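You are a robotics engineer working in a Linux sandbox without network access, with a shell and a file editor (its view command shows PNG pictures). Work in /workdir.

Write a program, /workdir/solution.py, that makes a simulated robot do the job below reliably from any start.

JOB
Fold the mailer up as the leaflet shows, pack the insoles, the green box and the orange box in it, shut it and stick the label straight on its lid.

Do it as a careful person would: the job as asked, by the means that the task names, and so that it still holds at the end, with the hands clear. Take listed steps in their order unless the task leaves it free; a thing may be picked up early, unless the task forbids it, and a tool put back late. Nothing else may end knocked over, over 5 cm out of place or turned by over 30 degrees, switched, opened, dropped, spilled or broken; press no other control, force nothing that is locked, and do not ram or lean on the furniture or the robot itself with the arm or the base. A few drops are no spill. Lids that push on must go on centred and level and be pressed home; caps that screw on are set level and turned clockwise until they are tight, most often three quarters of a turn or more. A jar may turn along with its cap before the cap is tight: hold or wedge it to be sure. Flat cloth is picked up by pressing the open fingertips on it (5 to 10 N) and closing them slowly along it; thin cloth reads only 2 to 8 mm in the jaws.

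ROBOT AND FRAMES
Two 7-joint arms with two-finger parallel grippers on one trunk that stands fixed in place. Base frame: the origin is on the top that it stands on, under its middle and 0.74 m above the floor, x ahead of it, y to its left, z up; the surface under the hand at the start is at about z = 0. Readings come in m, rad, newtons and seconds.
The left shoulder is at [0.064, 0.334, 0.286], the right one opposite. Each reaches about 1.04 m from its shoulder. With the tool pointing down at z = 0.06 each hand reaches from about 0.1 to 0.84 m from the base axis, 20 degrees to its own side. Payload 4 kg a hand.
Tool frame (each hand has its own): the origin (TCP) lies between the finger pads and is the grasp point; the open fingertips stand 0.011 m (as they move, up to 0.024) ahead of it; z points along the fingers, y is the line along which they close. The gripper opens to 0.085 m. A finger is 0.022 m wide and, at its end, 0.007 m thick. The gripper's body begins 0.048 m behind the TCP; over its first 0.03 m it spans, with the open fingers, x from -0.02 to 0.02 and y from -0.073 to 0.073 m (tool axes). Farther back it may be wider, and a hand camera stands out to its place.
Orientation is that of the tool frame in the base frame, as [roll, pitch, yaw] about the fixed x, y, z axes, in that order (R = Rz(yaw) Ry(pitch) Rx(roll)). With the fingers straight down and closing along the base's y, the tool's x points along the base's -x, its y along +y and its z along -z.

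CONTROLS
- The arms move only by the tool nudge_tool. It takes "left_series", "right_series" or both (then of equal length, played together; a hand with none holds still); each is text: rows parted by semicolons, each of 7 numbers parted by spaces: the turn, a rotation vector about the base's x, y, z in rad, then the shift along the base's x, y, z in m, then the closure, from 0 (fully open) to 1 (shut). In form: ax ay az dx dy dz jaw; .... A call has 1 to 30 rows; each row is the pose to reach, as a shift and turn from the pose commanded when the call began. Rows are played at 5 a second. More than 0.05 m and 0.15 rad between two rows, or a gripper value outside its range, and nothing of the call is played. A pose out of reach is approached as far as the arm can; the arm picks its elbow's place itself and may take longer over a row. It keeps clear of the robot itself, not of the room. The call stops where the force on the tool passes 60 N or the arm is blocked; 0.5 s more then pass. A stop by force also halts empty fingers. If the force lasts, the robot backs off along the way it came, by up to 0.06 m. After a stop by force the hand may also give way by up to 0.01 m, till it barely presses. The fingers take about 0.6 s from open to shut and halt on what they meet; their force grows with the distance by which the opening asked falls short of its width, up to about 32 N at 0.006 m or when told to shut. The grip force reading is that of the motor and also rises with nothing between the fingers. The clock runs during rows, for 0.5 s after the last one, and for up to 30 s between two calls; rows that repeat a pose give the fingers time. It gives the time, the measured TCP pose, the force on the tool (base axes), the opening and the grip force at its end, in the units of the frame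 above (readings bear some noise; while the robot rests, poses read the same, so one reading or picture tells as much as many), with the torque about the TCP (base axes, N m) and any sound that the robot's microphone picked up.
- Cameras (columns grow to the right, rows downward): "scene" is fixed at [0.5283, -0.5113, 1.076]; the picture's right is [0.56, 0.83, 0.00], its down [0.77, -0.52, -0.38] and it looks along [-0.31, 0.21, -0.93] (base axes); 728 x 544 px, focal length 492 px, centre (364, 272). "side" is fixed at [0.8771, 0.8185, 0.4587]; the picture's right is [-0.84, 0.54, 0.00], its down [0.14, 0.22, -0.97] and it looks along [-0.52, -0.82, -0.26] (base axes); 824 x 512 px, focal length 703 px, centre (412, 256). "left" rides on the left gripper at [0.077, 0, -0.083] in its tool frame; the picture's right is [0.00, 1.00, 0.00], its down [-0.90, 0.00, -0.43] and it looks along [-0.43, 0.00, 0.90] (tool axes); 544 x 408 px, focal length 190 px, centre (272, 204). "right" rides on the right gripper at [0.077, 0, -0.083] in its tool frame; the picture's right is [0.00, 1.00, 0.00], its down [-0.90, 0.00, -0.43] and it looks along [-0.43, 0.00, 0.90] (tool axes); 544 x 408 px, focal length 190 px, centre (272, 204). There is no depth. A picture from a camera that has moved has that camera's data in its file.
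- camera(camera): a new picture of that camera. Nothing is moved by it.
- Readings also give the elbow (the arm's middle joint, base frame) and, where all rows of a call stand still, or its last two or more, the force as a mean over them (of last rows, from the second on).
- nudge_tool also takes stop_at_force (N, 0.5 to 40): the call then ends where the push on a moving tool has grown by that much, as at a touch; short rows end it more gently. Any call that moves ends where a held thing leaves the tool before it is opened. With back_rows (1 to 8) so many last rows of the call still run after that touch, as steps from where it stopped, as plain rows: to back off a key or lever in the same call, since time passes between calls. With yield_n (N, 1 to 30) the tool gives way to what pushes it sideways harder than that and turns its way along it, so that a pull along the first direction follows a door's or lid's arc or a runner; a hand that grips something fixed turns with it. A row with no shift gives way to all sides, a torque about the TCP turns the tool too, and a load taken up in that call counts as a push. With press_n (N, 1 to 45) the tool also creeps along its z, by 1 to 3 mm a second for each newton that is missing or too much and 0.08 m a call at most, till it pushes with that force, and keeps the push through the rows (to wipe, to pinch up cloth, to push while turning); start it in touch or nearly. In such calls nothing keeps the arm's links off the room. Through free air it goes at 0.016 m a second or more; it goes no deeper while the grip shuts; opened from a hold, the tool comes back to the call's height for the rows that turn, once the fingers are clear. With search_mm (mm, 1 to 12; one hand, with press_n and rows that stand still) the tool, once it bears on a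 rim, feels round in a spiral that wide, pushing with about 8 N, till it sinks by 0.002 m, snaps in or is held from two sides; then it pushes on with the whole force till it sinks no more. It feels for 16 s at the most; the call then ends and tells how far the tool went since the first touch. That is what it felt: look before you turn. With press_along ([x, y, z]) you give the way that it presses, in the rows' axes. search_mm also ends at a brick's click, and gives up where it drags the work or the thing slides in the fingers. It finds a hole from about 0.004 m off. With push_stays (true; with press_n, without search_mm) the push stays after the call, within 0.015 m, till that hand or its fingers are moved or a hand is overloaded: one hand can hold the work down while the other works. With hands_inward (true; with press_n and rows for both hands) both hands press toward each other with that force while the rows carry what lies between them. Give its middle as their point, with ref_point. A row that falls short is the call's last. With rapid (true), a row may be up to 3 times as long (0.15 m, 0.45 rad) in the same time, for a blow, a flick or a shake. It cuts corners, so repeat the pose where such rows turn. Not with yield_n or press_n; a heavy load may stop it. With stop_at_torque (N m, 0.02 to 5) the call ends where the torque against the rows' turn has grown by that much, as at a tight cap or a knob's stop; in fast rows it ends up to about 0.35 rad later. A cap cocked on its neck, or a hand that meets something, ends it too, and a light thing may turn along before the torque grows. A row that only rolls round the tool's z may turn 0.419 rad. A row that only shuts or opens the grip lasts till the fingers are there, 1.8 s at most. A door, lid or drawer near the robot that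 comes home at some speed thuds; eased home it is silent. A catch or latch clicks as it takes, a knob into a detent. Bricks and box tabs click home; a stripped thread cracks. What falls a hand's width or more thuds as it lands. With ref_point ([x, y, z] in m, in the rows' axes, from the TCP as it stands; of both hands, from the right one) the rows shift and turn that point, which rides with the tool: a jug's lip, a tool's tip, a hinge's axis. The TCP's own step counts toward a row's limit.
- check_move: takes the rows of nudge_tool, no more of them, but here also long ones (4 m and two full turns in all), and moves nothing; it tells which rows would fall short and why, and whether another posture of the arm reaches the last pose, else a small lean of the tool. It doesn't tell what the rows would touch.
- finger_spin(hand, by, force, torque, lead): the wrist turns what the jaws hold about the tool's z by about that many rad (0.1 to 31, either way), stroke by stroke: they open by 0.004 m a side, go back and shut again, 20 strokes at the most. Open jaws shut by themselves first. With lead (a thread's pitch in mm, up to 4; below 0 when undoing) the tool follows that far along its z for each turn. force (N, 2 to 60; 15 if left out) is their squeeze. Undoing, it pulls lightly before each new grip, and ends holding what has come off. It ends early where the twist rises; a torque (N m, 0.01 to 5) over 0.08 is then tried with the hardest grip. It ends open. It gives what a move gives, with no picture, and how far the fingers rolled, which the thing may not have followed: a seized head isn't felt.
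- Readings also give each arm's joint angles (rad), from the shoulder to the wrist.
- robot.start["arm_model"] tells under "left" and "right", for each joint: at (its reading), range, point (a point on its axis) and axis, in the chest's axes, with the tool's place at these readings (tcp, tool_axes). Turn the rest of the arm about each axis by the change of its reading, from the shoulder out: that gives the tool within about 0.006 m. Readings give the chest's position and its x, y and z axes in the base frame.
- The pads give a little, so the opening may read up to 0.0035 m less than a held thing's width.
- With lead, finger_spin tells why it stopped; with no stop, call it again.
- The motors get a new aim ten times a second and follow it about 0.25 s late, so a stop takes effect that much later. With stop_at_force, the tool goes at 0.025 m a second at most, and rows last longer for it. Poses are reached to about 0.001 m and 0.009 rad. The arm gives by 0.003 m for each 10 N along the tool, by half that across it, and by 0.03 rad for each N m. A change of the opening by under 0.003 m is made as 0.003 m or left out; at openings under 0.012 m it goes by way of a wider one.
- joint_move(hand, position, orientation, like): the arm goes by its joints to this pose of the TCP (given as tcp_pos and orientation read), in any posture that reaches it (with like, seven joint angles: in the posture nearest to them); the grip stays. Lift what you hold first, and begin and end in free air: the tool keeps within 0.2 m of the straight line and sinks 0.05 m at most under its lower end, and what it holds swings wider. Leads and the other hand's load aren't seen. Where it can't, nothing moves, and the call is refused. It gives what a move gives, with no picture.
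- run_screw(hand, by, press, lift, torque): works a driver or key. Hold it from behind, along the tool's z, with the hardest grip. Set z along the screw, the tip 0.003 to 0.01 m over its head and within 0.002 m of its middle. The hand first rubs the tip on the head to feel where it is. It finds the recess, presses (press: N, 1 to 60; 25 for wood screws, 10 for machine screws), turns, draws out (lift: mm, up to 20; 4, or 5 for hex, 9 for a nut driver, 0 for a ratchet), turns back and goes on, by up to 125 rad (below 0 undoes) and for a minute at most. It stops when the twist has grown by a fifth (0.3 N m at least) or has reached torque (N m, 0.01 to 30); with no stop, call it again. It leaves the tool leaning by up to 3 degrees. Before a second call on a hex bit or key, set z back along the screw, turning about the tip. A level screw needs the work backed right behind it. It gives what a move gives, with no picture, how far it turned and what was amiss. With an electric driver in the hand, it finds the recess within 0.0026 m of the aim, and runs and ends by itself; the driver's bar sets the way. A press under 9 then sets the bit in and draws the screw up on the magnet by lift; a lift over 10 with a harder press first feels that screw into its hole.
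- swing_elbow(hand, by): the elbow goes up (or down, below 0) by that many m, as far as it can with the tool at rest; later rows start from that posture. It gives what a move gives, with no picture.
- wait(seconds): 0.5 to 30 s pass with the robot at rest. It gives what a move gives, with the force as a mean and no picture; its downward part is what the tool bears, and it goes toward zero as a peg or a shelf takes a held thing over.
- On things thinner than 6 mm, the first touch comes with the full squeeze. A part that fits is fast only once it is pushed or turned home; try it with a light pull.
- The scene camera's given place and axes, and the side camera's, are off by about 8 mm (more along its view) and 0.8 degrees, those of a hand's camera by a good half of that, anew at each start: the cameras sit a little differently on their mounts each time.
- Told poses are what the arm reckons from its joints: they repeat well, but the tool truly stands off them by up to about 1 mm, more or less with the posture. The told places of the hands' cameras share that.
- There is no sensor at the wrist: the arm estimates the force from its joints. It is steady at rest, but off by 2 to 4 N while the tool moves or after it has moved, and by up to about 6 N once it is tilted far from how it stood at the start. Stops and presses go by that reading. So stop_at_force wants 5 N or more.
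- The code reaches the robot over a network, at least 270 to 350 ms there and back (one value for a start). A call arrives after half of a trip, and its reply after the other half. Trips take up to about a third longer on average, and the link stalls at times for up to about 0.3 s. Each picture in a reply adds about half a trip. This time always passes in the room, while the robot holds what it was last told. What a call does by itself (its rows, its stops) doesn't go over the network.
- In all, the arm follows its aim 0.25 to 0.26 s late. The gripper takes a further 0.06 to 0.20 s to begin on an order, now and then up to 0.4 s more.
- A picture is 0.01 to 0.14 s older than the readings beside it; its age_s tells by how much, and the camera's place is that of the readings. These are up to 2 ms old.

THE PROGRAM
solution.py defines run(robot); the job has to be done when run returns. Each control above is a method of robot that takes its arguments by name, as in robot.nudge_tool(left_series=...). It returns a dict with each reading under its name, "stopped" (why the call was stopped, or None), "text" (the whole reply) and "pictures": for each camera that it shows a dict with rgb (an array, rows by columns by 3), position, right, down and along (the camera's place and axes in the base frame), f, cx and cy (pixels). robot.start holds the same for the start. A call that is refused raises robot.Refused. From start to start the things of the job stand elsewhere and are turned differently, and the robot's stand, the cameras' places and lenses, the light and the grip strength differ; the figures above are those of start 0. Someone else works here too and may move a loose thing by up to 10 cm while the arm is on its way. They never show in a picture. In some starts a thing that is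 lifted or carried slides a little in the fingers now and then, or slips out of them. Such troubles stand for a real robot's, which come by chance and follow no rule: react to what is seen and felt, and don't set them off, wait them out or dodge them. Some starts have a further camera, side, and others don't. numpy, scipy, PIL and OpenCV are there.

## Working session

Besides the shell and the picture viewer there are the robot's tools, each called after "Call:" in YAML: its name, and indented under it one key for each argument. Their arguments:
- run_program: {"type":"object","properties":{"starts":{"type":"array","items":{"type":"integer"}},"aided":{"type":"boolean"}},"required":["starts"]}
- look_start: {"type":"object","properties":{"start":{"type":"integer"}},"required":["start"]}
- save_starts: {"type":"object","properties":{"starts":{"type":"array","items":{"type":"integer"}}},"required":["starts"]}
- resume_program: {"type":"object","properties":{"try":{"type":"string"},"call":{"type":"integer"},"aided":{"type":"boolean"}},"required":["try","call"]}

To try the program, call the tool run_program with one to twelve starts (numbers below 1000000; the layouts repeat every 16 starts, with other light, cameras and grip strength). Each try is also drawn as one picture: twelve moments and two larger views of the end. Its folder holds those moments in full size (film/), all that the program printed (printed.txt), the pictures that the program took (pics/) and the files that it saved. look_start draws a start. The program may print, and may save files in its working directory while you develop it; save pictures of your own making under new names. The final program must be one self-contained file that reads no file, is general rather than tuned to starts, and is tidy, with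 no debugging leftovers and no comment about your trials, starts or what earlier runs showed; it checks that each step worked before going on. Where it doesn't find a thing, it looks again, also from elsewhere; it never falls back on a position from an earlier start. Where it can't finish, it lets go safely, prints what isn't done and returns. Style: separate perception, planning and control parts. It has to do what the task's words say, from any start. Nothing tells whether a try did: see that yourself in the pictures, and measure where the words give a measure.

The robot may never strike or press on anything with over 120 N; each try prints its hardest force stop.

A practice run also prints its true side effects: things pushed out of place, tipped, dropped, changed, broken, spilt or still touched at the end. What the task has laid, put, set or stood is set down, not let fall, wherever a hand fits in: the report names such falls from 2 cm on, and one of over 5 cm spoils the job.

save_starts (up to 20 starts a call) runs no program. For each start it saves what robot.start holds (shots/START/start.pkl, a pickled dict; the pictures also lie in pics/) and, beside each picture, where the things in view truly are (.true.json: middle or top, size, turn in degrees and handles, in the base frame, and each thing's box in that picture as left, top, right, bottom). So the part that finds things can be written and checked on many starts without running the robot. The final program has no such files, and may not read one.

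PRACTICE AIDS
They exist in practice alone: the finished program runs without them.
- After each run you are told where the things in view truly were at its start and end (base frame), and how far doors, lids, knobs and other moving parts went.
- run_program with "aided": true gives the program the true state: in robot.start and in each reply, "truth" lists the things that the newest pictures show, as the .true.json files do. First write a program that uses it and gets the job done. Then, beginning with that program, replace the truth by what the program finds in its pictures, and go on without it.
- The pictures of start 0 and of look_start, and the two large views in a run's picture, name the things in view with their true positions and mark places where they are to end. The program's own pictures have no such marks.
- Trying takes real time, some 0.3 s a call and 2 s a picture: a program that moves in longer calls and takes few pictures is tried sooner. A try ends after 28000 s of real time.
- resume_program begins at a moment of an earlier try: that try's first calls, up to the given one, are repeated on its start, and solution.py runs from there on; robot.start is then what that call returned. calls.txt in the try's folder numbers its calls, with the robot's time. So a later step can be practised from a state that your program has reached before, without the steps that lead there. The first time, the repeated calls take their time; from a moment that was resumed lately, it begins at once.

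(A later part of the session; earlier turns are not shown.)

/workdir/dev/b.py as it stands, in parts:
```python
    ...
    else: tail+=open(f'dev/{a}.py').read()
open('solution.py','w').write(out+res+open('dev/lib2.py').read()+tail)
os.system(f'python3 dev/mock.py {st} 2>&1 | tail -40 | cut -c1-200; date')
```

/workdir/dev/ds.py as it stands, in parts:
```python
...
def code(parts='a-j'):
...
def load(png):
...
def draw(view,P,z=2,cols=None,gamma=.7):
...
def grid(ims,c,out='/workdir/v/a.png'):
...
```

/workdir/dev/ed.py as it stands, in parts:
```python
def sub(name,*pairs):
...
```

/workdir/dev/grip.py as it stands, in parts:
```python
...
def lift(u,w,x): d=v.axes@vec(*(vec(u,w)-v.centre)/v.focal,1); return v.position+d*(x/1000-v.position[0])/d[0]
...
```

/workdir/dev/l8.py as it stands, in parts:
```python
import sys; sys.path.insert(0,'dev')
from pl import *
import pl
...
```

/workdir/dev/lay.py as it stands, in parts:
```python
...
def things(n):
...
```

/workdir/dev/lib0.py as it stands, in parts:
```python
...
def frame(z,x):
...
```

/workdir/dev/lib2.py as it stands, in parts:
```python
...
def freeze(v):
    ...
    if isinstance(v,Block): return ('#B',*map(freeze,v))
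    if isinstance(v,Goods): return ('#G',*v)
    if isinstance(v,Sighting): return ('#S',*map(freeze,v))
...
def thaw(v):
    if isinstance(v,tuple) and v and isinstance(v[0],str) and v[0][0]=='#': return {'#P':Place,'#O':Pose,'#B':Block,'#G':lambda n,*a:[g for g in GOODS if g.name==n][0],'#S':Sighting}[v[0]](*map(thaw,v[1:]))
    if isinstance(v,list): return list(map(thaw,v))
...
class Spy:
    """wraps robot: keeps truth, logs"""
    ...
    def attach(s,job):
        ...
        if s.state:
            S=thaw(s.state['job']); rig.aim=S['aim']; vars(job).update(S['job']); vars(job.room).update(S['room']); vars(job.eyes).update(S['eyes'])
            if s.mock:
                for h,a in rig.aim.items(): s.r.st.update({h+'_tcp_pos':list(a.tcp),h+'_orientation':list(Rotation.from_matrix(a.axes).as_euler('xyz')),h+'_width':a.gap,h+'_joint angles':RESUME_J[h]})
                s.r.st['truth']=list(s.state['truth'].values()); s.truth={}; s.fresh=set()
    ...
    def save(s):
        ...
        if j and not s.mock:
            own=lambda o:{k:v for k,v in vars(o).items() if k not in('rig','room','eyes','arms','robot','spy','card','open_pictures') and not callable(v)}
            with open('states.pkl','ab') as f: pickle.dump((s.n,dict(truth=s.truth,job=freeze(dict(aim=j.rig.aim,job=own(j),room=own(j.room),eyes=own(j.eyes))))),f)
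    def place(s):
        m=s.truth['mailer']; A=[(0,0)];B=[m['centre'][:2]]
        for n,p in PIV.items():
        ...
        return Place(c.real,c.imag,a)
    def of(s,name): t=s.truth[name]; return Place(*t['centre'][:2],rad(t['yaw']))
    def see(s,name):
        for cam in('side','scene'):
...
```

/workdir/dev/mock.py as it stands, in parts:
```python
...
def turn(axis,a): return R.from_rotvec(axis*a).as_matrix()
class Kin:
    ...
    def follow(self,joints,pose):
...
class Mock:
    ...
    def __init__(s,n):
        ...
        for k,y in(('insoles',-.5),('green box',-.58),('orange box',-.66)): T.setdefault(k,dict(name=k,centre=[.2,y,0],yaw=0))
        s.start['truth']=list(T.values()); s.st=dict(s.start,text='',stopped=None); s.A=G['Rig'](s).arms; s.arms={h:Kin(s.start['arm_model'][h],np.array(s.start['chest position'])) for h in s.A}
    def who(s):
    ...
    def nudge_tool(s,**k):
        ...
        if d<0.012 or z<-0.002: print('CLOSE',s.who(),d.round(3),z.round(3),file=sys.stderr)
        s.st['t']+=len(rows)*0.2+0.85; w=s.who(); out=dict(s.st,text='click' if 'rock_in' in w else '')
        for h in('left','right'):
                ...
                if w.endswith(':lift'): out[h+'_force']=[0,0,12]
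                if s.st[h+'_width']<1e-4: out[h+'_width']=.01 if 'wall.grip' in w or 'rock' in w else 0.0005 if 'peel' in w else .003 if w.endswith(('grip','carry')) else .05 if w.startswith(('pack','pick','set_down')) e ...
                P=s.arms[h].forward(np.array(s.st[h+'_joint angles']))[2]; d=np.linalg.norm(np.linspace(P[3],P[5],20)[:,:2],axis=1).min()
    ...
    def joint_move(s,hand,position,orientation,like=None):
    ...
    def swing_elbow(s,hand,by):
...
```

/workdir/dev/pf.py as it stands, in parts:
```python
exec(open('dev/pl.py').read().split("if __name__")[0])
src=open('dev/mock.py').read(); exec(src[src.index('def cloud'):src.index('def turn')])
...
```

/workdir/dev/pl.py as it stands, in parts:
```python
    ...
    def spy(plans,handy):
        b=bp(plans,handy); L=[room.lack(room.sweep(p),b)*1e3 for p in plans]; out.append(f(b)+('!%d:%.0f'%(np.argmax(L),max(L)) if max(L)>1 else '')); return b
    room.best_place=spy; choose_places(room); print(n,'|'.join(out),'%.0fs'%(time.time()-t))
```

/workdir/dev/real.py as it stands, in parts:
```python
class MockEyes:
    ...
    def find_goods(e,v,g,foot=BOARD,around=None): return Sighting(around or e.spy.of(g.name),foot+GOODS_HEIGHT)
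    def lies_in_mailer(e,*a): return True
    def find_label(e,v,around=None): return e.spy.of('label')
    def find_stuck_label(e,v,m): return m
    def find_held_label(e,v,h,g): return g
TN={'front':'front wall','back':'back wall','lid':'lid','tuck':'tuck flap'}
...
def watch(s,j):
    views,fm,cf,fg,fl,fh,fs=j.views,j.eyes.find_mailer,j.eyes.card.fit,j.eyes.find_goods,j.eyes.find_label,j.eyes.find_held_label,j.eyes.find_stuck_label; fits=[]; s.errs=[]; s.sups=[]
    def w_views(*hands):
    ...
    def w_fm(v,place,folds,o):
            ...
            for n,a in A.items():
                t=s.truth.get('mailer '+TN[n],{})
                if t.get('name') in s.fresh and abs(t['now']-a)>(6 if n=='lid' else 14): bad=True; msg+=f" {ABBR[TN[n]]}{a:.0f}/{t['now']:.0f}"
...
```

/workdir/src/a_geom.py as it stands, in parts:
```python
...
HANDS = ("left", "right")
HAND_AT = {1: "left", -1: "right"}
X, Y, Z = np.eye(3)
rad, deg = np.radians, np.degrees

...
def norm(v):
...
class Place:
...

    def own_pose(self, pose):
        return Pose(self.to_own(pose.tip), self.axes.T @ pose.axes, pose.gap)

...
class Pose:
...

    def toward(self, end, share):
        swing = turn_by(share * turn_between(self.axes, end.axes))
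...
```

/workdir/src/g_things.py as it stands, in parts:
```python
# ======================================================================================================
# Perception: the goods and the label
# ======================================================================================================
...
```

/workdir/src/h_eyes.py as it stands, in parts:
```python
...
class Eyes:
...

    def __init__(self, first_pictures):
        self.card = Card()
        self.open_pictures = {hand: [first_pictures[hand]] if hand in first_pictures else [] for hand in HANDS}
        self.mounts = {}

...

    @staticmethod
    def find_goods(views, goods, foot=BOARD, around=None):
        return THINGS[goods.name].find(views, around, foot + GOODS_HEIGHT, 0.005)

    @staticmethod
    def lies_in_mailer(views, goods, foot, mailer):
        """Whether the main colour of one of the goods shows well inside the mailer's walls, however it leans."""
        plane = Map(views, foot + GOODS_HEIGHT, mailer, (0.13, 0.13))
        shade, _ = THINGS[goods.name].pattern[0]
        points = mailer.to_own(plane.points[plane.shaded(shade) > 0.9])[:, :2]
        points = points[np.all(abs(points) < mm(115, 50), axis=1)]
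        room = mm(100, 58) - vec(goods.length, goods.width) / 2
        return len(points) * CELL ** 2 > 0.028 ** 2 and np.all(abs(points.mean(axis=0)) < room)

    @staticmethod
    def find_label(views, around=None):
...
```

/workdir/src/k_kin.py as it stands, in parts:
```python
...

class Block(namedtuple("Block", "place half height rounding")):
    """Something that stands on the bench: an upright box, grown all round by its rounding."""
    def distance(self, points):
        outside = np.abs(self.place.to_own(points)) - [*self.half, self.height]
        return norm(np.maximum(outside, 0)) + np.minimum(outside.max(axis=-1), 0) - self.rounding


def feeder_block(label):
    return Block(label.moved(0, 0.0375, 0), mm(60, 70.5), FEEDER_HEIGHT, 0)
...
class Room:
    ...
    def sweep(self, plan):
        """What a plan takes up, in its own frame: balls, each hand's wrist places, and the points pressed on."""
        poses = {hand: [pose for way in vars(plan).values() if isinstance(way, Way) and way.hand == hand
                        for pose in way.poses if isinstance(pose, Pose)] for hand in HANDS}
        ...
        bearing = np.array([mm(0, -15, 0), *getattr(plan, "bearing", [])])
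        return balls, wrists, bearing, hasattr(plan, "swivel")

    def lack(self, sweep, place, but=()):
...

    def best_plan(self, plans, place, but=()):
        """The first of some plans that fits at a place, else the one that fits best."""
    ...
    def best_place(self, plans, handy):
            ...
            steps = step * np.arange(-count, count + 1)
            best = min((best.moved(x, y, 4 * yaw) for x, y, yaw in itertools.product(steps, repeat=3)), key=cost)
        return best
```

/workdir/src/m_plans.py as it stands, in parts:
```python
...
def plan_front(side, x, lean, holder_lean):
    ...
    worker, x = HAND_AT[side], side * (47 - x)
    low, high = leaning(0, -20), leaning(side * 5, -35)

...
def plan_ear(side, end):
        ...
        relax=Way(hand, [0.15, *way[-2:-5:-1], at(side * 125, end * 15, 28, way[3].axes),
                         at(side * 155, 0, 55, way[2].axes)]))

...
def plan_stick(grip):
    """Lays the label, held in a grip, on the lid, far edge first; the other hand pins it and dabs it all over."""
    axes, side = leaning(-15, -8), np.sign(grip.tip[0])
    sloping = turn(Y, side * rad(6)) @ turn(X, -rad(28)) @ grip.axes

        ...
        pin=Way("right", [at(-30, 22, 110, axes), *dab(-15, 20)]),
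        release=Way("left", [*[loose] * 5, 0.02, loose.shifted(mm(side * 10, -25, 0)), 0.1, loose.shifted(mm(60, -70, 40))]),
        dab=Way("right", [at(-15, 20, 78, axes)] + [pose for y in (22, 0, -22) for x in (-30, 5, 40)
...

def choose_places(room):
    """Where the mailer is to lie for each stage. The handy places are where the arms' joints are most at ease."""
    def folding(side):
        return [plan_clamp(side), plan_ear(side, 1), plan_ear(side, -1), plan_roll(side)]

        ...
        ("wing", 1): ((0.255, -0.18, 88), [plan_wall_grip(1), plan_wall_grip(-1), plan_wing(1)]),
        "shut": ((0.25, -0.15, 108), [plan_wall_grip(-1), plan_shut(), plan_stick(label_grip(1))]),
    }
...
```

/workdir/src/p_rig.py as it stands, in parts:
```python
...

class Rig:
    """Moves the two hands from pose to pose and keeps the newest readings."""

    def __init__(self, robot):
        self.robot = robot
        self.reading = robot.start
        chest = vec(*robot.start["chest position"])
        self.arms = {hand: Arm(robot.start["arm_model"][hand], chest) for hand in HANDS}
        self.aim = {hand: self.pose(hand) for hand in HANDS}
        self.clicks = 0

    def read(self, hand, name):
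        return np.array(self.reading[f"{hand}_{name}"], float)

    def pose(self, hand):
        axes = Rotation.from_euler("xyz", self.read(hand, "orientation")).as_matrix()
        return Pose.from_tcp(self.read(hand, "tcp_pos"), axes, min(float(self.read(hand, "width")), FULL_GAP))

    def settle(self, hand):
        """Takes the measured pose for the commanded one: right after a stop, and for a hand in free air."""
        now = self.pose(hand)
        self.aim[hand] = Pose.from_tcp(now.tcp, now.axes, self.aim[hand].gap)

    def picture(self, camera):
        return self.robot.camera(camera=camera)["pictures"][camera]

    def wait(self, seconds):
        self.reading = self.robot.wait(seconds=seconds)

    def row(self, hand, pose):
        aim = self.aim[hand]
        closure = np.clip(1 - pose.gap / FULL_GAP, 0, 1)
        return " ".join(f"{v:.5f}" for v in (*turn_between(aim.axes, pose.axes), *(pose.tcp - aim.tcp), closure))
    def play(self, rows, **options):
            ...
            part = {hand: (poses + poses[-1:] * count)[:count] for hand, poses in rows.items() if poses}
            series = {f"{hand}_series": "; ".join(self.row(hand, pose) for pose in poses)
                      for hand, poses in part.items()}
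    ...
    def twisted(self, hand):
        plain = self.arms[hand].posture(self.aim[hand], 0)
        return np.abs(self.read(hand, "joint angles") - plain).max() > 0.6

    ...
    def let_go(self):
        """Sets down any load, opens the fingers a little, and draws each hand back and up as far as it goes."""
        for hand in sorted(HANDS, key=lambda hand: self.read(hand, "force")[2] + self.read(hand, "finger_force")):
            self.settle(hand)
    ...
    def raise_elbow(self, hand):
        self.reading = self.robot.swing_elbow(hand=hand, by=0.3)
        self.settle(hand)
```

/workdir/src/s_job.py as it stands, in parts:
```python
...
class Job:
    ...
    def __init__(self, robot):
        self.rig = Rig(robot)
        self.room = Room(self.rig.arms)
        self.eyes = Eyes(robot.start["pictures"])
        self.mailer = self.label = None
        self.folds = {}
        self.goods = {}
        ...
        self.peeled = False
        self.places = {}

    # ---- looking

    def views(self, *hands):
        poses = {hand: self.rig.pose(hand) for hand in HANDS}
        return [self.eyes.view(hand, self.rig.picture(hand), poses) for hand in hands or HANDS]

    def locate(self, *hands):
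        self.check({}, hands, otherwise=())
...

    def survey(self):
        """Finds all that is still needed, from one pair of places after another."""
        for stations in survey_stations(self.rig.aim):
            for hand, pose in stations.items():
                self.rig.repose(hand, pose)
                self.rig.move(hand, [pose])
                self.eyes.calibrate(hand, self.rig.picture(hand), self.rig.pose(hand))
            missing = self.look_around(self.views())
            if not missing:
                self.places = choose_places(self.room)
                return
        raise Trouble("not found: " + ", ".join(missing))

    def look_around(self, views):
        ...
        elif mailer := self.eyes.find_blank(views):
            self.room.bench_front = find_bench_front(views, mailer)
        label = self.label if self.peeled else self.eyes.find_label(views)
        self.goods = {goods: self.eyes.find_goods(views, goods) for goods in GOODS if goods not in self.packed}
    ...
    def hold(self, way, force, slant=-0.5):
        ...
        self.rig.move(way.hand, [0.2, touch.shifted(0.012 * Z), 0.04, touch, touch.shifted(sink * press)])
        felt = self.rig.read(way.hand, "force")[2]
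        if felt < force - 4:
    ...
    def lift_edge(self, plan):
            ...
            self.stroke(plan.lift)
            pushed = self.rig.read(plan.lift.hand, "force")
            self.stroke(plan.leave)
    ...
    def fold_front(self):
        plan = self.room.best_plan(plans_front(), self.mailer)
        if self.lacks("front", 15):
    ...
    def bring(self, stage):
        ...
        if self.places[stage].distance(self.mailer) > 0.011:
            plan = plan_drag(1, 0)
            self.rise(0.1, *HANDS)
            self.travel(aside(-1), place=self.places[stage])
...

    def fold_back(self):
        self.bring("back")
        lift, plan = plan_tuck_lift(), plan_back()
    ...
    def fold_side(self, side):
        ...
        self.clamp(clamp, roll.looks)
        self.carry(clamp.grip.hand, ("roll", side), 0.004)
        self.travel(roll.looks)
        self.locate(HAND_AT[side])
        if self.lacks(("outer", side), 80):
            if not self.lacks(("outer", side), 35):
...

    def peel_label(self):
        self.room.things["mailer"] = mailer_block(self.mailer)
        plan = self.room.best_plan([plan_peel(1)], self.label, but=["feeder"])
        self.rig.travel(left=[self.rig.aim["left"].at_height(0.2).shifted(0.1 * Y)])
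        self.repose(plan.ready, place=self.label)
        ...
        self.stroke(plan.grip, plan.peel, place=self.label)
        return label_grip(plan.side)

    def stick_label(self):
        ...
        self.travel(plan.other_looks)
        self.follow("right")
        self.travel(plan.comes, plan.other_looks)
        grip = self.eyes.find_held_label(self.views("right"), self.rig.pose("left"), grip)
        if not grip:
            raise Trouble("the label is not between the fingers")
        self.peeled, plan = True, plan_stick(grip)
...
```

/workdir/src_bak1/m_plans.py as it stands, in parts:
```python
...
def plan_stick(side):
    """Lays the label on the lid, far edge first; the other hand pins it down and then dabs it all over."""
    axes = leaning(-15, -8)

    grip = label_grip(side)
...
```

```bash
cd /workdir && cat dev/ed.py dev/ds.py && python3 - <<'EOF'
import pickle,numpy as np
s=pickle.load(open('shots/8/start.pkl','rb')); print(np.array(s['arm_model']['left']['range']).T, np.array(s['arm_model']['right']['range']).T, s['left_joint angles'], s['right_joint angles'],sep='\n')
EOF
ls runs | grep -E "start(8|24|40|56|72|88)$"; ls shots | tr '\n' ' '
```

```text
def sub(name,*pairs):
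    import glob
    p=name if '/' in name else glob.glob(f'/workdir/src/{name}_*.py')[0]; s=open(p).read()
    for a,b in zip(pairs[::2],pairs[1::2]):
        if '...<' in a:
            a0,a1=a.split('...<'); i=s.index(a0); j=s.index(a1,i+len(a0)) if a1 else len(s); s=s[:i]+b+s[j:]
        else:
            assert a in s,('missing',a); s=s.replace(a,b)
    open(p,'w').write(s)
"""dataset of looks"""
import pickle,glob,json,cv2,numpy as np,os
def code(parts='a-j'):
    G={}; exec(compile(''.join(open(f).read() for f in sorted(glob.glob(f'/workdir/src/[{parts}]_*.py'))),'SRC','exec'),G); return G
def load(png):
    d=json.load(open(png[:-4]+'.json')); d['rgb']=cv2.imread(png)[:,:,::-1].copy(); d['file']=png; return d
def looks(run):
    d=glob.glob('/workdir/runs/'+run.replace('_','_start'))[0] if '/' not in run else run; P=[p for p in sorted(glob.glob(d+'/pics/*.png')) if '/000_' not in p]; L=[]
    with open(d+'/looks.pkl','rb') as f:
        try:
            while 1: l=pickle.load(f); l['files']={c:P[k] for c,k in l['pics'].items()}; l['dir']=d; L.append(l)
        except EOFError: pass
    return L
RUNS=[d for d in sorted(glob.glob('/workdir/runs/05[568]_*')) if os.path.exists(d+'/looks.pkl')]
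if __name__=='__main__':
    import sys; from mont import mont
    L=looks(sys.argv[1]); F=[]
    for a in sys.argv[4:]:
        k=int(a.rstrip('lrs')); F+=[f for c,f in L[k]['files'].items() if a[-1].isdigit() or c[0]==a[-1]]
    mont(F,cols=int(sys.argv[2]),w=int(sys.argv[3]))
TN={'front':'front wall','back':'back wall','lid':'lid','tuck':'tuck flap'}
for s,a in((1,'right '),(-1,'left ')): TN.update({('front ear',s):a+'front ear',('back ear',s):a+'back ear',('wing',s):a+'lid wing',('outer',s):a+'outer wall',('top',s):a+'wall top',('inner',s):a+'inner wall'})
def tvals(G,l): return np.array([*l['place'][1:],*[l['truth'].get('mailer '+TN[n],{}).get('now',0) for n in list(G['PANELS'])[1:]]])
_a=np.arcsin(.43); NOM=(np.array([.077,0,-.083]),np.array([[0,1,0],[-np.cos(_a),0,-.43],[-.43,0,np.cos(_a)]]).T)
def mkview(G,l,h,m=np.zeros(6)):
    P={k:G['Pose'](*v[1:]) for k,v in l['hands'].items()}; t=P[h]
    balls=np.vstack([G['hand_balls'](p)[:9 if k==h else 99] for k,p in P.items()])
    v=G['View'](load(l['files'][h]),t.tcp+t.axes@(NOM[0]+m[:3]),t.axes@G['turn_by'](m[3:])@NOM[1],balls); v.tool=t; return v
def draw(view,P,z=2,cols=None,gamma=.7):
    im=cv2.resize(np.uint8(255*(view.rgb[...,::-1]/255)**gamma),None,fx=z,fy=z,interpolation=cv2.INTER_CUBIC)
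    m=P[:,:2].mean(1); up=P[:,3]-m; up*=np.sign((up*(view.position-m)).sum(1,keepdims=True))
    for k,(a,b) in enumerate((view.project(P[:,:2]+up[:,None])+.5)*z-.5):
        cv2.line(im,tuple(np.int32((a*.7+b*.3)*8)),tuple(np.int32((a*.3+b*.7)*8)),(255,255,0) if cols is None else cols[k],1,cv2.LINE_AA,3)
    return im
def grid(ims,c,out='/workdir/v/a.png'):
    ims=list(ims)+[ims[0]*0]*(-len(ims)%c); cv2.imwrite(out,np.vstack([np.hstack(ims[k:k+c]) for k in range(0,len(ims),c)]))
AB={'front':'F','back':'B','lid':'L','tuck':'K'}
for s,a in((1,'+'),(-1,'-')): AB.update({(n,s):b+a for n,b in(('front ear','Ef'),('back ear','Eb'),('wing','W'),('outer','O'),('top','T'),('inner','I'))})
def key(l): f=l.get('folds',{}); return f"{len(f):02d}{'c' if f.get('front')==90 else ''} {l['tag']} "+''.join(c[0] for c in l['files'])
def rview(G,l,h):
    e=G['Eyes'].__new__(G['Eyes']); e.mounts=l['mounts']; return e.view(h,load(l['files'][h]),{k:G['Pose'](*v[1:]) for k,v in l['hands'].items()})
def look_at(run,n): return [l for l in looks(run) if l['n']<n][-1]
[[-3.05433 -2.19911 -3.05433  0.03491 -3.05433 -2.04204 -3.05433]
 [ 3.05433  2.19911  3.05433  2.53073  3.05433  2.04204  3.05433]]
[[-3.05433 -2.19911 -3.05433  0.03491 -3.05433 -2.04204 -3.05433]
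 [ 3.05433  2.19911  3.05433  2.53073  3.05433  2.04204  3.05433]]
[-1.445, 0.405, 0.183, 1.407, -0.073, 1.337, -1.511]
[0.942, 0.471, 0.065, 1.229, -0.031, 1.44, 2.258]
060_start72
068_start8
0 1 10 11 12 13 14 15 2 3 4 5 6 7 8 9 
```

```bash
cd /workdir && PYTHONPATH=dev python3 - <<'EOF'
from ed import sub
sub('a','from scipy import ndimage, optimize','from scipy import ndimage')
sub('b','''FEEDER_HEIGHT = 0.0755


GRIPPER''','''FEEDER_HEIGHT = 0.0755

# The leaflet's own frame: x along its foot, y the way it leans. Its width, how far it leans, and its height:
LEAFLET = mm(420, 135, 265)

GRIPPER''')
EOF
sed -i 's/^from pl import \*/from pl import *\nfrom scipy import optimize/' dev/l8.py
cat > dev/lf.py <<'EOF'
import sys; sys.path.insert(0,'dev')
from ds import *
G=code(); globals().update(G)
P=[load(f'runs/060_start72/pics/{n}.png') for n in('005_left','006_right','011_left','000_right','000_side','000_scene')]
V=[View(p) for p in P]
flat=outline_pieces(vec((-.5,0,0),(.5,0,0),(.5,1,0),(-.5,1,0)),0,.04)
def model(v): return Place(*v[:3]).to_base(flat@vec((v[3],0,0),(0,v[4],v[5]),(0,0,0)))
ev=lambda c,_:-step_in(np.log(c+4)@np.float32([-1,0,1]),1.5,.1)-.1
for vs in(V,V[:4]):
    f=Fit(vs,model,ev,[.39,.16,rad(-100),.42,.15,.265],[.02,.02,.05,.01,.02,.002]); f.search([0,1,2],3,13,40); f.search([4],3,13,40); f.refine(2); print(f.values.round(3),deg(f.values[2]),f.support)
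grid([cv2.resize(draw(v,model(f.values),1),(544,408)) for v in V],3)
EOF
python3 dev/lf.py
```

```text
[ 0.387  0.165 -1.75   0.407  0.156  0.265] -100.27776627304787 0.42355183486602216
[ 0.389  0.18  -1.749  0.435  0.154  0.266] -100.2078238806831 0.5740749102152359
```

View /workdir/v/a.png

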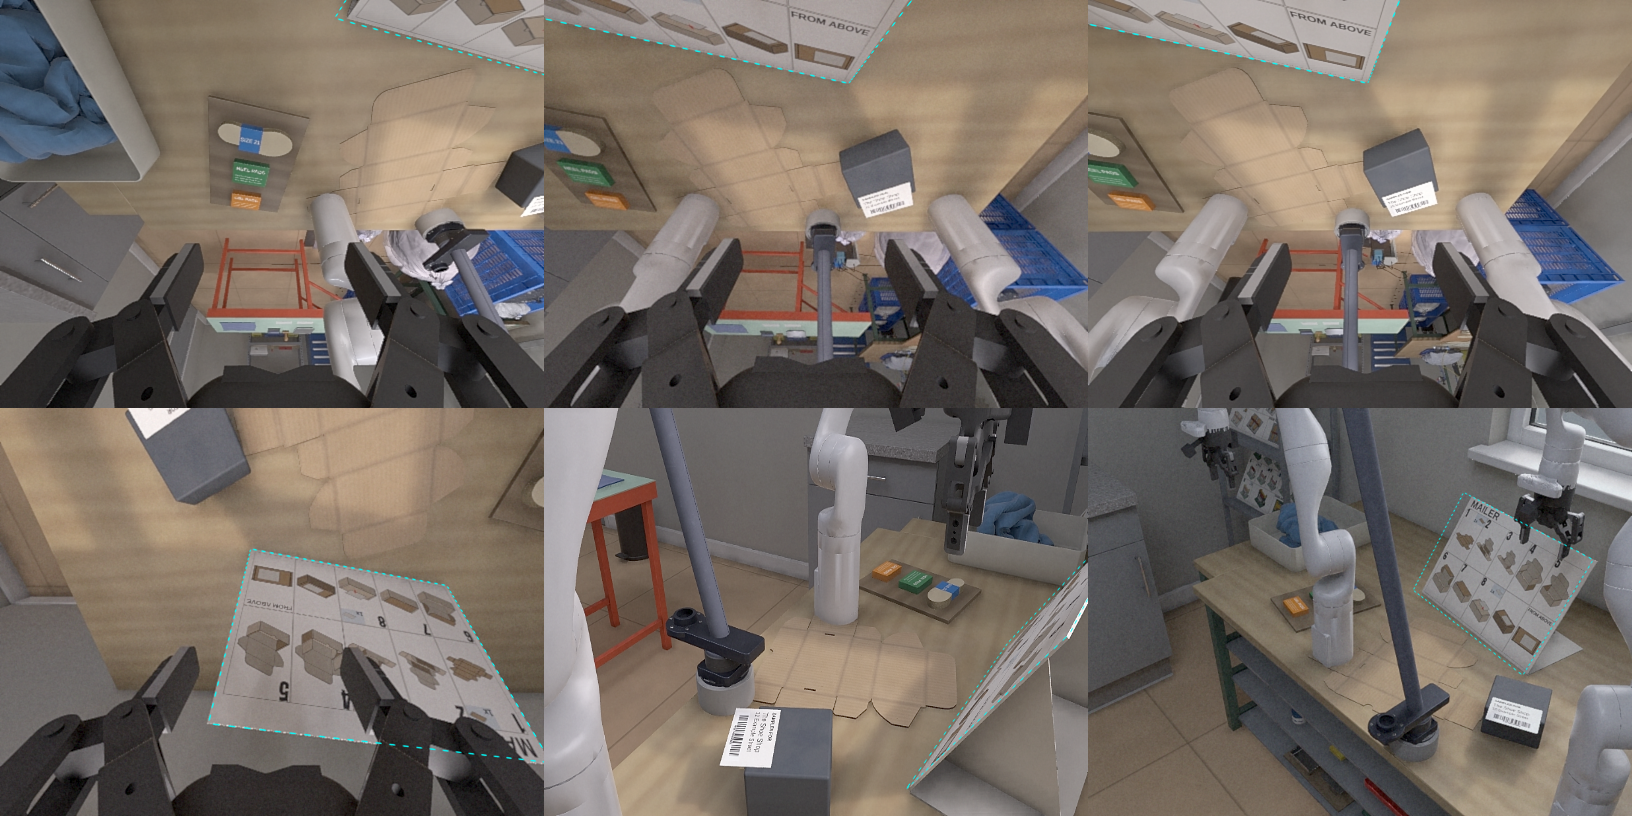

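```bash
cd /workdir && PYTHONPATH=dev python3 - <<'EOF'
from ed import sub
sub('b','mm(420, 135, 265)','mm(420, 153, 265)')
sub('a','''    def own_pose(self''','''    def faces_robot(self):
        """Whether the thing's front, at its own -y, is toward the robot."""
        return self.axes[0, 1] > 0

    def own_pose(self''',
'''    def toward(self''','''    def reflected(self, signs):
        return Pose(self.tip * signs, self.axes * np.outer(signs, signs), self.gap)

    def toward(self''')
sub('g','''THINGS = {...<FEEDER = ''','''def flat_things(mirrored):
    soles = [[(x, -y if mirrored else y) for x, y in outline] for outline in INSOLE_ENDS]
    return {"insoles": Thing([(blue, [rectangle(40, 46, -10, 1 if mirrored else -1)]), (cream, soles)], (0, 0, 1)),
            "green box": Thing([(green, [rectangle(75, 54)])], (-1, 1, 0), GOODS_HEIGHT),
            "orange box": Thing([(orange, [rectangle(70, 46)])], (1.3, -0.5, -0.5), GOODS_HEIGHT),
            "label": Thing([(white, [rectangle(*1000 * LABEL)])], (0, 0.3, 0.7))}


def leaflet_evidence(colours, _):
    return -step_in(np.log(colours + 4) @ np.float32([-1, 0, 1]), 1.5, 0.1) - 0.1


''','Perception: the goods and the label','Perception: the goods, the label and the leaflet')
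sub('h','''    def __init__(self, first_pictures):
        self.card = Card()
        self.open_pictures = {hand: [first_pictures[hand]] if hand in first_pictures else [] for hand in HANDS}
''','''    def __init__(self, first_pictures, mirrored):
        self.card = Card()
        self.things = flat_things(mirrored)
        self.open_pictures = {hand: [first_pictures[hand]] if hand in first_pictures else [] for hand in HANDS}
''','THINGS[','self.things[','''    @staticmethod
    def find_goods(views''','''    @staticmethod
    def find_leaflet(views, blank):
        """The place of the leaflet, if it stands close behind the flat mailer."""
        width, run, height = LEAFLET
        sheet = outline_pieces(np.array([vec(x, y, 0) for x, y in rectangle(1, 1, 0, 0.5)]), longest=0.05)
        sheet = sheet @ [(width, 0, 0), (0, run, height), (0, 0, 0)]
        rough = Fit(views, lambda values: Place(*values).to_base(sheet), leaflet_evidence,
                    [blank.origin[0] + 0.3, blank.origin[1], -np.pi / 2], [0.05, 0.12, 0.15])
        fits = [rough.begun_at(values) for values in rough.search([0, 1, 2], 8, 13, 40)[:4]]
        for fit in fits:
            fit.refine(roughness=2)
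        fit = max(fits, key=lambda fit: fit.score)
        return Place(*fit.values) if fit.support > 0.5 else None

    def find_goods(self, views''',
*[x for n in('lies_in_mailer','find_label','find_stuck_label','find_held_label') for x in(f'    @staticmethod\n    def {n}(views',f'    def {n}(self, views')])
sub('k','''def feeder_block(''','''class Easel(namedtuple("Easel", "place")):
    """The leaflet on its stand, with all that is behind it."""

    def distance(self, points):
        (x, y, z), (width, run, height) = self.place.to_own(points).T, LEAFLET
        return past_faces(np.column_stack([abs(x) - width / 2, (z * run - y * height) / np.hypot(run, height), z - height]))


def feeder_block(''','''        outside = np.abs(self.place.to_own(points)) - [*self.half, self.height]
        return norm(np.maximum(outside, 0)) + np.minimum(outside.max(axis=-1), 0) - self.rounding
''','''        return past_faces(np.abs(self.place.to_own(points)) - [*self.half, self.height]) - self.rounding
''','class Block(','''def past_faces(outside):
    """The distances of some points from a solid, given how far they lie outside each of its faces."""
    return norm(np.maximum(outside, 0)) + np.minimum(outside.max(axis=-1), 0)


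class Block(''',
'''        return balls, wrists, bearing, hasattr(plan, "swivel")
''','''        raised = balls[:, 2] > (CARD if hasattr(plan, "slides") else -np.inf)
        return balls, raised, wrists, bearing, hasattr(plan, "swivel")
''','''balls, each hand's wrist places, and the points pressed on."""''','''balls, each hand's wrist places, and the points pressed on.
        Card that only slides flat on the bench passes under the robot's feet."""''',
'''        balls, wrists, bearing, swivelled = sweep...<        for arm, points in wrists''','''        balls, raised, wrists, bearing, swivelled = sweep
        centres, radii = place.to_base(balls[:, :3]), balls[:, 3]
        spare = [block.distance(centres[raised]) - radii[raised] for block in self.robot]
        spare += [block.distance(centres) - radii for name, block in self.things.items() if name not in but]
''','''    def best_plan(self''','''    def fits(self, plans, place):
        return all(self.lack(self.sweep(plan), place) < self.MARGIN for plan in plans)

    def best_plan(self''','''key=cost)
        return best
''','''key=cost)
        return best

    def best_route(self, plan, start, goal):
        """The places through which the mailer slides most freely to a goal, turning one way round or the other."""
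        sweep, steps = self.sweep(plan), 0.015 * np.arange(-10, 11)
        spots = (start.origin + goal.origin)[:2] / 2 + np.array(list(itertools.product(steps, repeat=2)))
        short = wrap(goal.yaw - start.yaw)
        options = []
        for angle in (short, short - np.sign(short) * 2 * np.pi)[:1 + (abs(short) > 2.3)]:
            costs, routes = vec(0), [[start]]
            yaws = start.yaw + np.linspace(0, angle, int(10 * abs(angle)) + 2)
            for places in [[Place(*spot, yaw) for spot in spots] for yaw in yaws] + [[goal]]:
                ends, nexts = np.array([route[-1].origin for route in routes]), np.array([p.origin for p in places])
                totals = costs + norm(nexts[:, None] - ends) ** 2
                routes = [routes[k] + [place] for k, place in zip(totals.argmin(axis=1), places)]
                costs = totals.min(axis=1) + [30 * self.lack(sweep, place) ** 2 for place in places]
            options.append((costs[0], routes[0]))
        return min(options, key=lambda option: option[0])[1]
''')
sub('m','''def plans_front():...<def plan_front(''','''def with_hands_swapped(plan):
    return SimpleNamespace(**{name: Way(OTHER[way.hand], way.poses) if isinstance(way, Way) else way
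                              for name, way in vars(plan).items()})


def plans_front(mailer):
    """The ways to fold the front wall, the better ones first."""
    if mailer.faces_robot():
        return [with_hands_swapped(plan_front(side, x, lean, 0))
                for lean, x, side in itertools.product((0, 10, 20), (22, 10, 45), (-1, 1))]
    return [plan_front(side, x, lean, holder_lean)
            for lean, holder_lean, x, side in itertools.product((0, 10), (0, 8, 16), (22, 45), (-1, 1))]


''','low, high = leaning(0, -20), leaning(side * 5, -35)','low, high = leaning(0, -20), leaning(side * 5, -max(35, 2 * lean))',
'''def plan_drag(side, lean):...<def plan_tuck_lift''','''def plan_drag(camera):
    """Pinches the standing front wall from above, to slide the mailer about."""
    grip = at(40, -55, 38, leaning(0, -7, camera), 40)
    return SimpleNamespace(
        comes=Way("left", [grip.at_height(0.11)]),
        grip=Way("left", [grip.at_height(0.09), 0.15, grip, grip.opened(0.02), *[grip.opened(0)] * 2]),
        release=Way("left", [grip, grip, grip, 0.2, grip.at_height(0.11)]),
        shapes=[{"front": 85}], swivel=AROUND_TRUNK, slides=True)


''','''def label_grip(side):...<def plan_stick(''','''def plans_peel():
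    """The ways to take the label, the better ones first."""
    return [plan_peel(slant, rolling) for slant in (25, 10, 40, 60) for rolling in (1, 0.5)]


def plan_peel(slant, rolling):
    """Takes the label by a free corner and peels it off lengthwise; in the label's frame.
    The fingers come at a slant to its edge, and roll by a share of the angle by which it is peeled."""
    level = at(39, -23, 0, pointing(swung(Y, -X, slant), -X))
    grip = level.turned(turn(level.axes[:, 0], rad(22)), level.tip).at_height(FEEDER_HEIGHT + 0.0035)

    def peeled(angle, up_to):
        tip = grip.turned(turn(Y, -rad(angle)), vec(up_to / 1000, 0, FEEDER_HEIGHT)).tip
        return Pose(tip, turn(Y, -rolling * rad(angle)) @ grip.axes)

    wide = grip.opened(0.03)
    way = [peeled(*station) for station in ((15, 20), (30, 17), (40, 10), (45, 0), (45, -17), (45, -35), (45, -60))]
    return SimpleNamespace(
        held=level,
        ready=Way("left", [at(30, -20, 160, leaning(0, 30 * rolling - 60, -X), 85)]),
        comes=Way("left", [wide.backed(0.05).shifted(0.03 * Z)]),
        grip=Way("left", [wide.backed(0.025), 0.05, wide, grip.opened(0.015), grip, grip]),
        peel=Way("left", [0.025, *way, 0.1, way[-1].shifted(0.03 * Z)]))


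''','''    axes, side = leaning(-15, -8), np.sign(grip.tip[0])
    sloping = turn(Y, side * rad(6))''','''    axes = leaning(-15, -8)
    sloping = turn(Y, rad(6))''','mm(side * 10, -25, 0)','mm(10, -25, 0)',
'def choose_places(room):','def choose_places(room, label_grip):','plan_stick(label_grip(1))','plan_stick(label_grip)',
'return [plan_clamp(side), plan_ear(side, 1), plan_ear(side, -1), plan_roll(side)]','return [plan_ear(side, -1), plan_clamp(side), plan_ear(side, 1), plan_roll(side)]',
'''                         at(side * 155, 0, 55, way[2].axes)]))''','''                         at(side * 155, 0, 55, way[2].axes)]),
        shapes=[open_side(side)])''',
'''    return {name: room.best_place(plans...<''','''    places = {}
    for stage, ((x, y, yaw), plans) in stages.items():
        handy = Place(x, y, rad(yaw))
        places[stage] = room.best_place(plans, handy)
        if stage[0] == "roll" and not room.fits(plans, places[stage]):
            places[stage] = room.best_place(plans[1:], handy)
            places["front ear", stage[1]] = room.best_place(plans[:2], places[stage])
    return places
''')
sub('a','HAND_AT = {1: "left", -1: "right"}\n','HAND_AT = {1: "left", -1: "right"}\nOTHER = {"left": "right", "right": "left"}\n')
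sub('p','''    """Moves the two hands from pose to pose and keeps the newest readings."""...<    def settle(''','''    """Moves the two hands from pose to pose and keeps the newest readings.
    A mirrored rig swaps left and right in all that it takes and gives, so that the same plans serve
    when the things stand the other way round."""

    def __init__(self, robot, reading, mirrored):
        self.robot, self.reading, self.mirrored = robot, reading, mirrored
        self.real = {hand: OTHER[hand] if mirrored else hand for hand in HANDS}
        self.signs = vec(1, -1 if mirrored else 1, 1)
        chest = vec(*robot.start["chest position"])
        self.arms = {hand: Arm(robot.start["arm_model"][hand], chest) for hand in HANDS}
        self.aim = {hand: self.pose(hand) for hand in HANDS}
        self.clicks = 0

    def read(self, hand, name):
        return np.array(self.reading[f"{self.real[hand]}_{name}"], float)

    def force(self, hand):
        return self.read(hand, "force") * self.signs

    def pose(self, hand):
        axes = Rotation.from_euler("xyz", self.read(hand, "orientation")).as_matrix()
        gap = min(float(self.read(hand, "width")), FULL_GAP)
        return Pose.from_tcp(self.read(hand, "tcp_pos"), axes, gap).reflected(self.signs)

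    def posture(self, hand, pose, swivel):
        return self.arms[self.real[hand]].posture(pose.reflected(self.signs), swivel)

''','''    def picture(self, camera):...<    def wait(''','''    def pictures_in(self, reply):
        pictures = {hand: reply["pictures"][real] for hand, real in self.real.items() if real in reply["pictures"]}
        return {hand: mirror_image(picture) if self.mirrored else picture for hand, picture in pictures.items()}

    def picture(self, hand):
        return self.pictures_in(self.robot.camera(camera=self.real[hand]))[hand]

''','''        aim = self.aim[hand]
        closure''','''        aim, pose = self.aim[hand].reflected(self.signs), pose.reflected(self.signs)
        closure''','f"{hand}_series"','f"{self.real[hand]}_series"',
'''        plain = self.arms[hand].posture(self.aim[hand], 0)
        return np.abs(self.read(hand, "joint angles") - plain).max() > 0.6''','''        return np.abs(self.read(hand, "joint angles") - self.posture(hand, self.aim[hand], 0)).max() > 0.6''',
'''        self.reading = self.robot.joint_move(...<        self.settle(hand)''','''        real = pose.reflected(self.signs)
        self.reading = self.robot.joint_move(
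            hand=self.real[hand], position=real.tcp.tolist(), like=self.posture(hand, pose, swivel).tolist(),
            orientation=Rotation.from_matrix(real.axes).as_euler("xyz").tolist())
''','self.read(hand, "force")[2] + ','self.force(hand)[2] + ','swing_elbow(hand=hand,','swing_elbow(hand=self.real[hand],',
'class Rig:','''def mirror_image(picture):
    rgb = np.asarray(picture["rgb"])
    camera = {name: vec(1, -1, 1) * picture[name] for name in ("position", "right", "down", "along")}
    return {**picture, **camera, "right": -camera["right"], "rgb": rgb[:, ::-1].copy(), "cx": rgb.shape[1] - picture["cx"]}


class Rig:''')
sub('s','''        self.rig = Rig(robot)
        self.room = Room(self.rig.arms)
        self.eyes = Eyes(robot.start["pictures"])
        self.mailer = self.label = None
''','''        self.set_up(Rig(robot, robot.start, mirrored=False))

    def set_up(self, rig):
        self.rig = rig
        self.room = Room(rig.arms)
        self.eyes = Eyes(rig.pictures_in(rig.robot.start), rig.mirrored)
        self.mailer = self.label = None
''','''    def survey(self):
        """Finds all that is still needed, from one pair of places after another."""
''','''    def survey(self):
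        """Finds the things and plans where to work. The plans want the goods on the right of the label."""
        first = not self.mailer
        self.search()
        if first and self.goods[GOODS[0]].place.origin[1] > self.label.origin[1]:
            self.set_up(Rig(self.rig.robot, self.rig.reading, mirrored=True))
            self.search()
        self.places = choose_places(self.room, self.peel_plan().held)

    def search(self):
        """Looks for all that is still needed, from one pair of places after another."""
''','''                self.places = choose_places(self.room)
''','','''            self.room.bench_front = find_bench_front(views, mailer)
''','''            self.room.bench_front = np.inf if mailer.faces_robot() else find_bench_front(views, mailer)
            if mailer.faces_robot() and (leaflet := self.eyes.find_leaflet(views, mailer)):
                self.room.things["leaflet"] = Easel(leaflet)
''','self.rig.read(way.hand, "force")','self.rig.force(way.hand)','self.rig.read(plan.lift.hand, "force")','self.rig.force(plan.lift.hand)',
'''    def carry(self, hand, stage, lift=0):...<    # ---- the walls''','''    def slide(self, hand, route, lift=0):
        """Slides the mailer, which a hand holds, from place to place."""
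        grip = self.mailer.own_pose(self.rig.aim[hand])
        poses = [place.carry([grip.shifted(lift * Z)])[0] for place in route]
        self.rig.move(hand, poses + route[-1].carry([grip]))
        self.mailer = route[-1]
        if self.rig.read(hand, "width") < 0.4 * CARD:
            raise Trouble("the mailer slipped from the fingers")

    def carry(self, hand, stage, lift=0):
        if self.places[stage].distance(self.mailer) > 0.008:
            self.slide(hand, [self.mailer, self.places[stage]], lift)

''','plans_front(), self.mailer','plans_front(self.mailer), self.mailer',
'''            plan = plan_drag(1, 0)
''','''            plan = plan_drag(-X)
''','''    def fold_back(self):
''','''    def turn_round(self, goal):
        """Slides a mailer that faces far away from a goal round to it; the wrist needs two grips for half a turn."""
        for camera, least, parts in ((X, 115, 2), (-X, 55, 1)):
            if abs(wrap(goal.yaw - self.mailer.yaw)) > rad(least):
                plan = plan_drag(camera)
                self.rise(0.18, *HANDS)
                self.repose(Way("right", [aside(-1).poses[0].at_height(0.2)]), place=goal)
                self.repose(Way("left", [plan.comes.poses[0].at_height(0.16)]), plan.swivel)
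                self.travel(plan.comes)
                self.locate()
                route = self.room.best_route(plan, self.mailer, goal)
                self.pinch(plan.grip, CARD)
                self.slide("left", route[:len(route) // parts])
                self.stroke(plan.release)
                self.locate()

    def fold_back(self):
        self.turn_round(self.places["back"])
''','''        self.carry(clamp.grip.hand, ("roll", side), 0.004)
        self.travel(roll.looks)
        self.locate(HAND_AT[side])
''','''        self.present(side, ("roll", side))
''','''    def fold_ears(self, side, roll):...<        self.travel(roll.looks)''','''    def present(self, side, stage):
        """Slides the clamped mailer to its place for a stage, and looks at the side that is to be worked on."""
        if self.places[stage].distance(self.mailer) > 0.05:
            self.step_aside(side)
        self.carry(HAND_AT[-side], stage, 0.004)
        self.travel(plan_roll(side).looks)
        self.locate(HAND_AT[side])

    def fold_ears(self, side, roll):
        for name, end, seconds in (("back ear", 1, 7), ("front ear", -1, 3)):
            if self.lacks((name, side), 85):
                ear, elsewhere = plan_ear(side, end), (name, side) in self.places
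                if elsewhere:
                    self.present(side, (name, side))
                self.travel(ear.comes)
                self.crease(ear, seconds)
                self.folds[name, side] = 84
                if elsewhere:
                    self.travel(roll.looks)
                    self.present(side, ("roll", side))
''','''    def peel_label(self):
        self.room.things["mailer"] = mailer_block(self.mailer)
        plan = self.room.best_plan([plan_peel(1)], self.label, but=["feeder"])
''','''    def peel_plan(self):
        return self.room.best_plan(plans_peel(), self.label, but=["feeder"])

    def peel_label(self):
        plan = self.peel_plan()
''','return label_grip(plan.side)','return plan.held','''        self.follow("right")
''','''        self.follow("right")
        if self.label.faces_robot():
            self.rise(0.25, "left")
            self.repose(Way("left", [plan.comes.poses[0].at_height(0.25)]))
''')
sub('dev/mock.py',"G['Rig'](s).arms","G['Rig'](s,s.start,False).arms; s.T=T",
"        s.st['t']+=len(rows)*0.2","""        for nm in('mailer leaflet','label'):
            if nm in s.T and 'peel' not in s.who():
                t=s.T[nm]; pl=G['Place'](*t['centre'][:2],np.radians(t['yaw'])); b=G['feeder_block'](pl) if nm=='label' else G['Easel'](pl.moved(0,-.0965,0))
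                for h,c in C.items():
                    dd=b.distance(np.vstack(c)).min()
                    if dd<.008 and h+'_series' in k: print('NEAR',nm,h,s.who(),dd.round(3),file=sys.stderr)
        s.st['t']+=len(rows)*0.2""","w.endswith(('grip','carry'))","w.endswith(('grip','slide'))")
sub('dev/lib2.py',"    def place(s):\n","    def flip(s,p): return Place(p.origin[0],-p.origin[1],np.pi-p.yaw) if s.job.rig.mirrored else p\n    def place(s): return s.flip(s.place0())\n    def place0(s):\n",
"return Place(*t['centre'][:2],rad(t['yaw']))\n    def see","return s.flip(Place(*t['centre'][:2],rad(t['yaw'])))\n    def see",
"    if isinstance(v,Goods)","    if isinstance(v,Easel): return ('#E',*map(freeze,v))\n    if isinstance(v,Goods)","'#B':Block,","'#B':Block,'#E':Easel,",
"S=thaw(s.state['job']); rig.aim","S=thaw(s.state['job'])\n            if S.get('mirrored'): job.set_up(Rig(s,rig.reading,True)); rig=job.rig\n            rig.aim",
"for h,a in rig.aim.items(): s.r","for h,a in rig.aim.items(): h=rig.real[h]; a=a.reflected(rig.signs); s.r",
"'card','open_pictures') and not","'card','open_pictures') and not(k=='things' and o is j.eyes) and not","freeze(dict(aim=j.rig.aim,","freeze(dict(mirrored=j.rig.mirrored,aim=j.rig.aim,")
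sub('dev/real.py',"    s=Spy(robot); s.start...<    if RESUME and not","""    s=Spy(robot); s.start.setdefault('pictures',{}); su=Job.set_up; s.errs=[]; s.sups=[]
    def set_up(j,rig):
        su(j,rig); vars(j).pop('views',0)
        if s.mock: j.eyes=MockEyes(s)
        else: watch(s,j)
    Job.set_up=set_up; j=Job(s)
    if s.mock: find_bench_front=lambda v,M:0.305 if M.origin[0]<0.16 else 0.36; sys.stdout=sys.stderr
    s.attach(j)
""","fits=[]; s.errs=[]; s.sups=[]","fits=[]","    def lies_in_mailer(e","    def find_leaflet(e,v,m): return e.spy.of('mailer leaflet').moved(0,-.0965,0)\n    def lies_in_mailer(e",
"t=s.truth.get('mailer '+TN[n],{})","n=(n[0],-n[1]) if j.rig.mirrored and isinstance(n,tuple) else n; t=s.truth.get('mailer '+TN[n],{})")
sub('dev/pl.py',"choose_places(room);","pp=room.best_plan(PP:=plans_peel(),P('label'),['feeder']); choose_places(room,pp.held); out.append('peel%d'%[p is pp for p in PP].index(True));")
EOF
time python3 dev/b.py real 8; python3 dev/pl.py 0 1 2 3 4 5 6 7 9 10 11 12 13 14 15
```

```text
POLE left lift_edge:worker_comes 0.055
POLE left crease:bend 0.056
0:30 NEAR mailer leaflet right step_aside -0.012
1:76 NEAR mailer leaflet left hold:hold 0.005
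NEAR label right lift_edge:lift 0.005
NEAR mailer leaflet right step_aside -0.012
NEAR mailer leaflet right present -0.006
NEAR mailer leaflet right crease:bend 0.007
NEAR mailer leaflet right crease:relax 0.004
NEAR label right roll_wall:roll.comes 0.006
2:129 NEAR mailer leaflet left crease:bend 0.007
3:184 4:201 5:218 6:235 7:262 8:278 9:294 REACH right peel_label:peel 0.242 0.38
JOINT right peel_label:peel j 4 -0.01 j6 0.75
NEAR mailer leaflet right stick_label:release 0.0
10:315 11:317 [317] t622 M(103,165,-75) 
mock ok, t 622
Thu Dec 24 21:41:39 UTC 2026
0  280,-160, 90| 280,-160, 89| 284,-164, 90| 255,-120,103| 255,-120,103| 255,-160, 92| 255,-150,112| 255,-180, 89| 250,-150,108|peel0 10s
1  280,-160, 90| 251,-168, 94| 258,-132, 92!1:6| 244,-118,103| 255,-120,103| 255,-160, 92| 255,-150,112| 255,-180, 88| 238,-152,108|peel0 8s
2  280,-160, 90| 280,-160, 90| 280,-160, 90| 255,-120,103| 255,-120,103| 255,-160, 92| 255,-150,112| 255,-180, 86| 250,-150,108|peel0 7s
3  280,-160, 90| 280,-160, 90| 284,-162, 89| 255,-120,103| 255,-120,103| 255,-160, 92| 255,-150,112| 255,-180, 80| 250,-150,108|peel0 9s
4  280,-160, 90| 280,-160, 89| 284,-182, 90| 255,-120,103| 255,-120,103| 255,-160, 92| 255,-150,112| 255,-180, 73| 250,-150,108|peel0 7s
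5  280,-160, 90| 280,-160, 90| 280,-174, 90| 255,-120,103| 255,-120,104!3:1| 255,-160, 92| 255,-150,112| 255,-180, 74| 250,-150,108|peel0 9s
6  280,-150, 90| 290,-162, 82!1:1| 290,-162, 83| 255,-120,103| 255,-120,109| 255,-160, 92| 255,-150,112| 255,-180, 88| 250,-150,108|peel0 9s
7  280,-160, 90| 280,-160, 90| 297,-163, 80| 255,-120,103| 255,-120,103| 255,-160, 92| 255,-150,112| 255,-180, 75!2:1| 250,-150,108|peel0 7s
9  280,-160, 85| 282,-160, 85| 305,-163, 78| 255,-120,103| 255,-120,103| 255,-160, 92| 255,-150,112| 255,-180, 67| 250,-150,108|peel0 7s
10  280,-160, 90| 280,-160, 90| 280,-166, 90| 255,-120,103| 255,-120,103| 255,-160, 92| 255,-150,112| 255,-180, 77| 250,-150,108|peel0 7s
11  280,-160, 90| 282,-160, 85| 290,-182, 90| 255,-120,103| 255,-120,103| 255,-160, 92| 255,-150,112| 262,-198, 88!2:2| 250,-150,108|peel0 8s
12  280,-160, 89| 280,-160, 89| 297,-163, 80| 255,-120,103| 255,-120,103| 255,-160, 92| 255,-150,112| 255,-180, 73| 250,-150,108|peel0 7s
13  280,-160, 90| 280,-160, 90| 284,-162, 89| 255,-120,103| 255,-120,103| 255,-160, 92| 255,-150,112| 255,-180, 80| 250,-150,108|peel0 7s
14  280,-160, 90| 280,-160, 90| 293,-166, 82| 255,-120,103| 255,-120,103| 255,-160, 92| 255,-150,112| 255,-180, 75| 250,-150,108|peel0 7s
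15  280,-160, 90| 251,-168, 94!1:1| 254,-188, 93!1:2| 244,-118,103| 255,-120,103| 255,-160, 92| 255,-150,112| 255,-180, 88| 238,-152,108|peel0 7s
real	0m30.882s
user	0m30.703s
sys	0m0.312s
```

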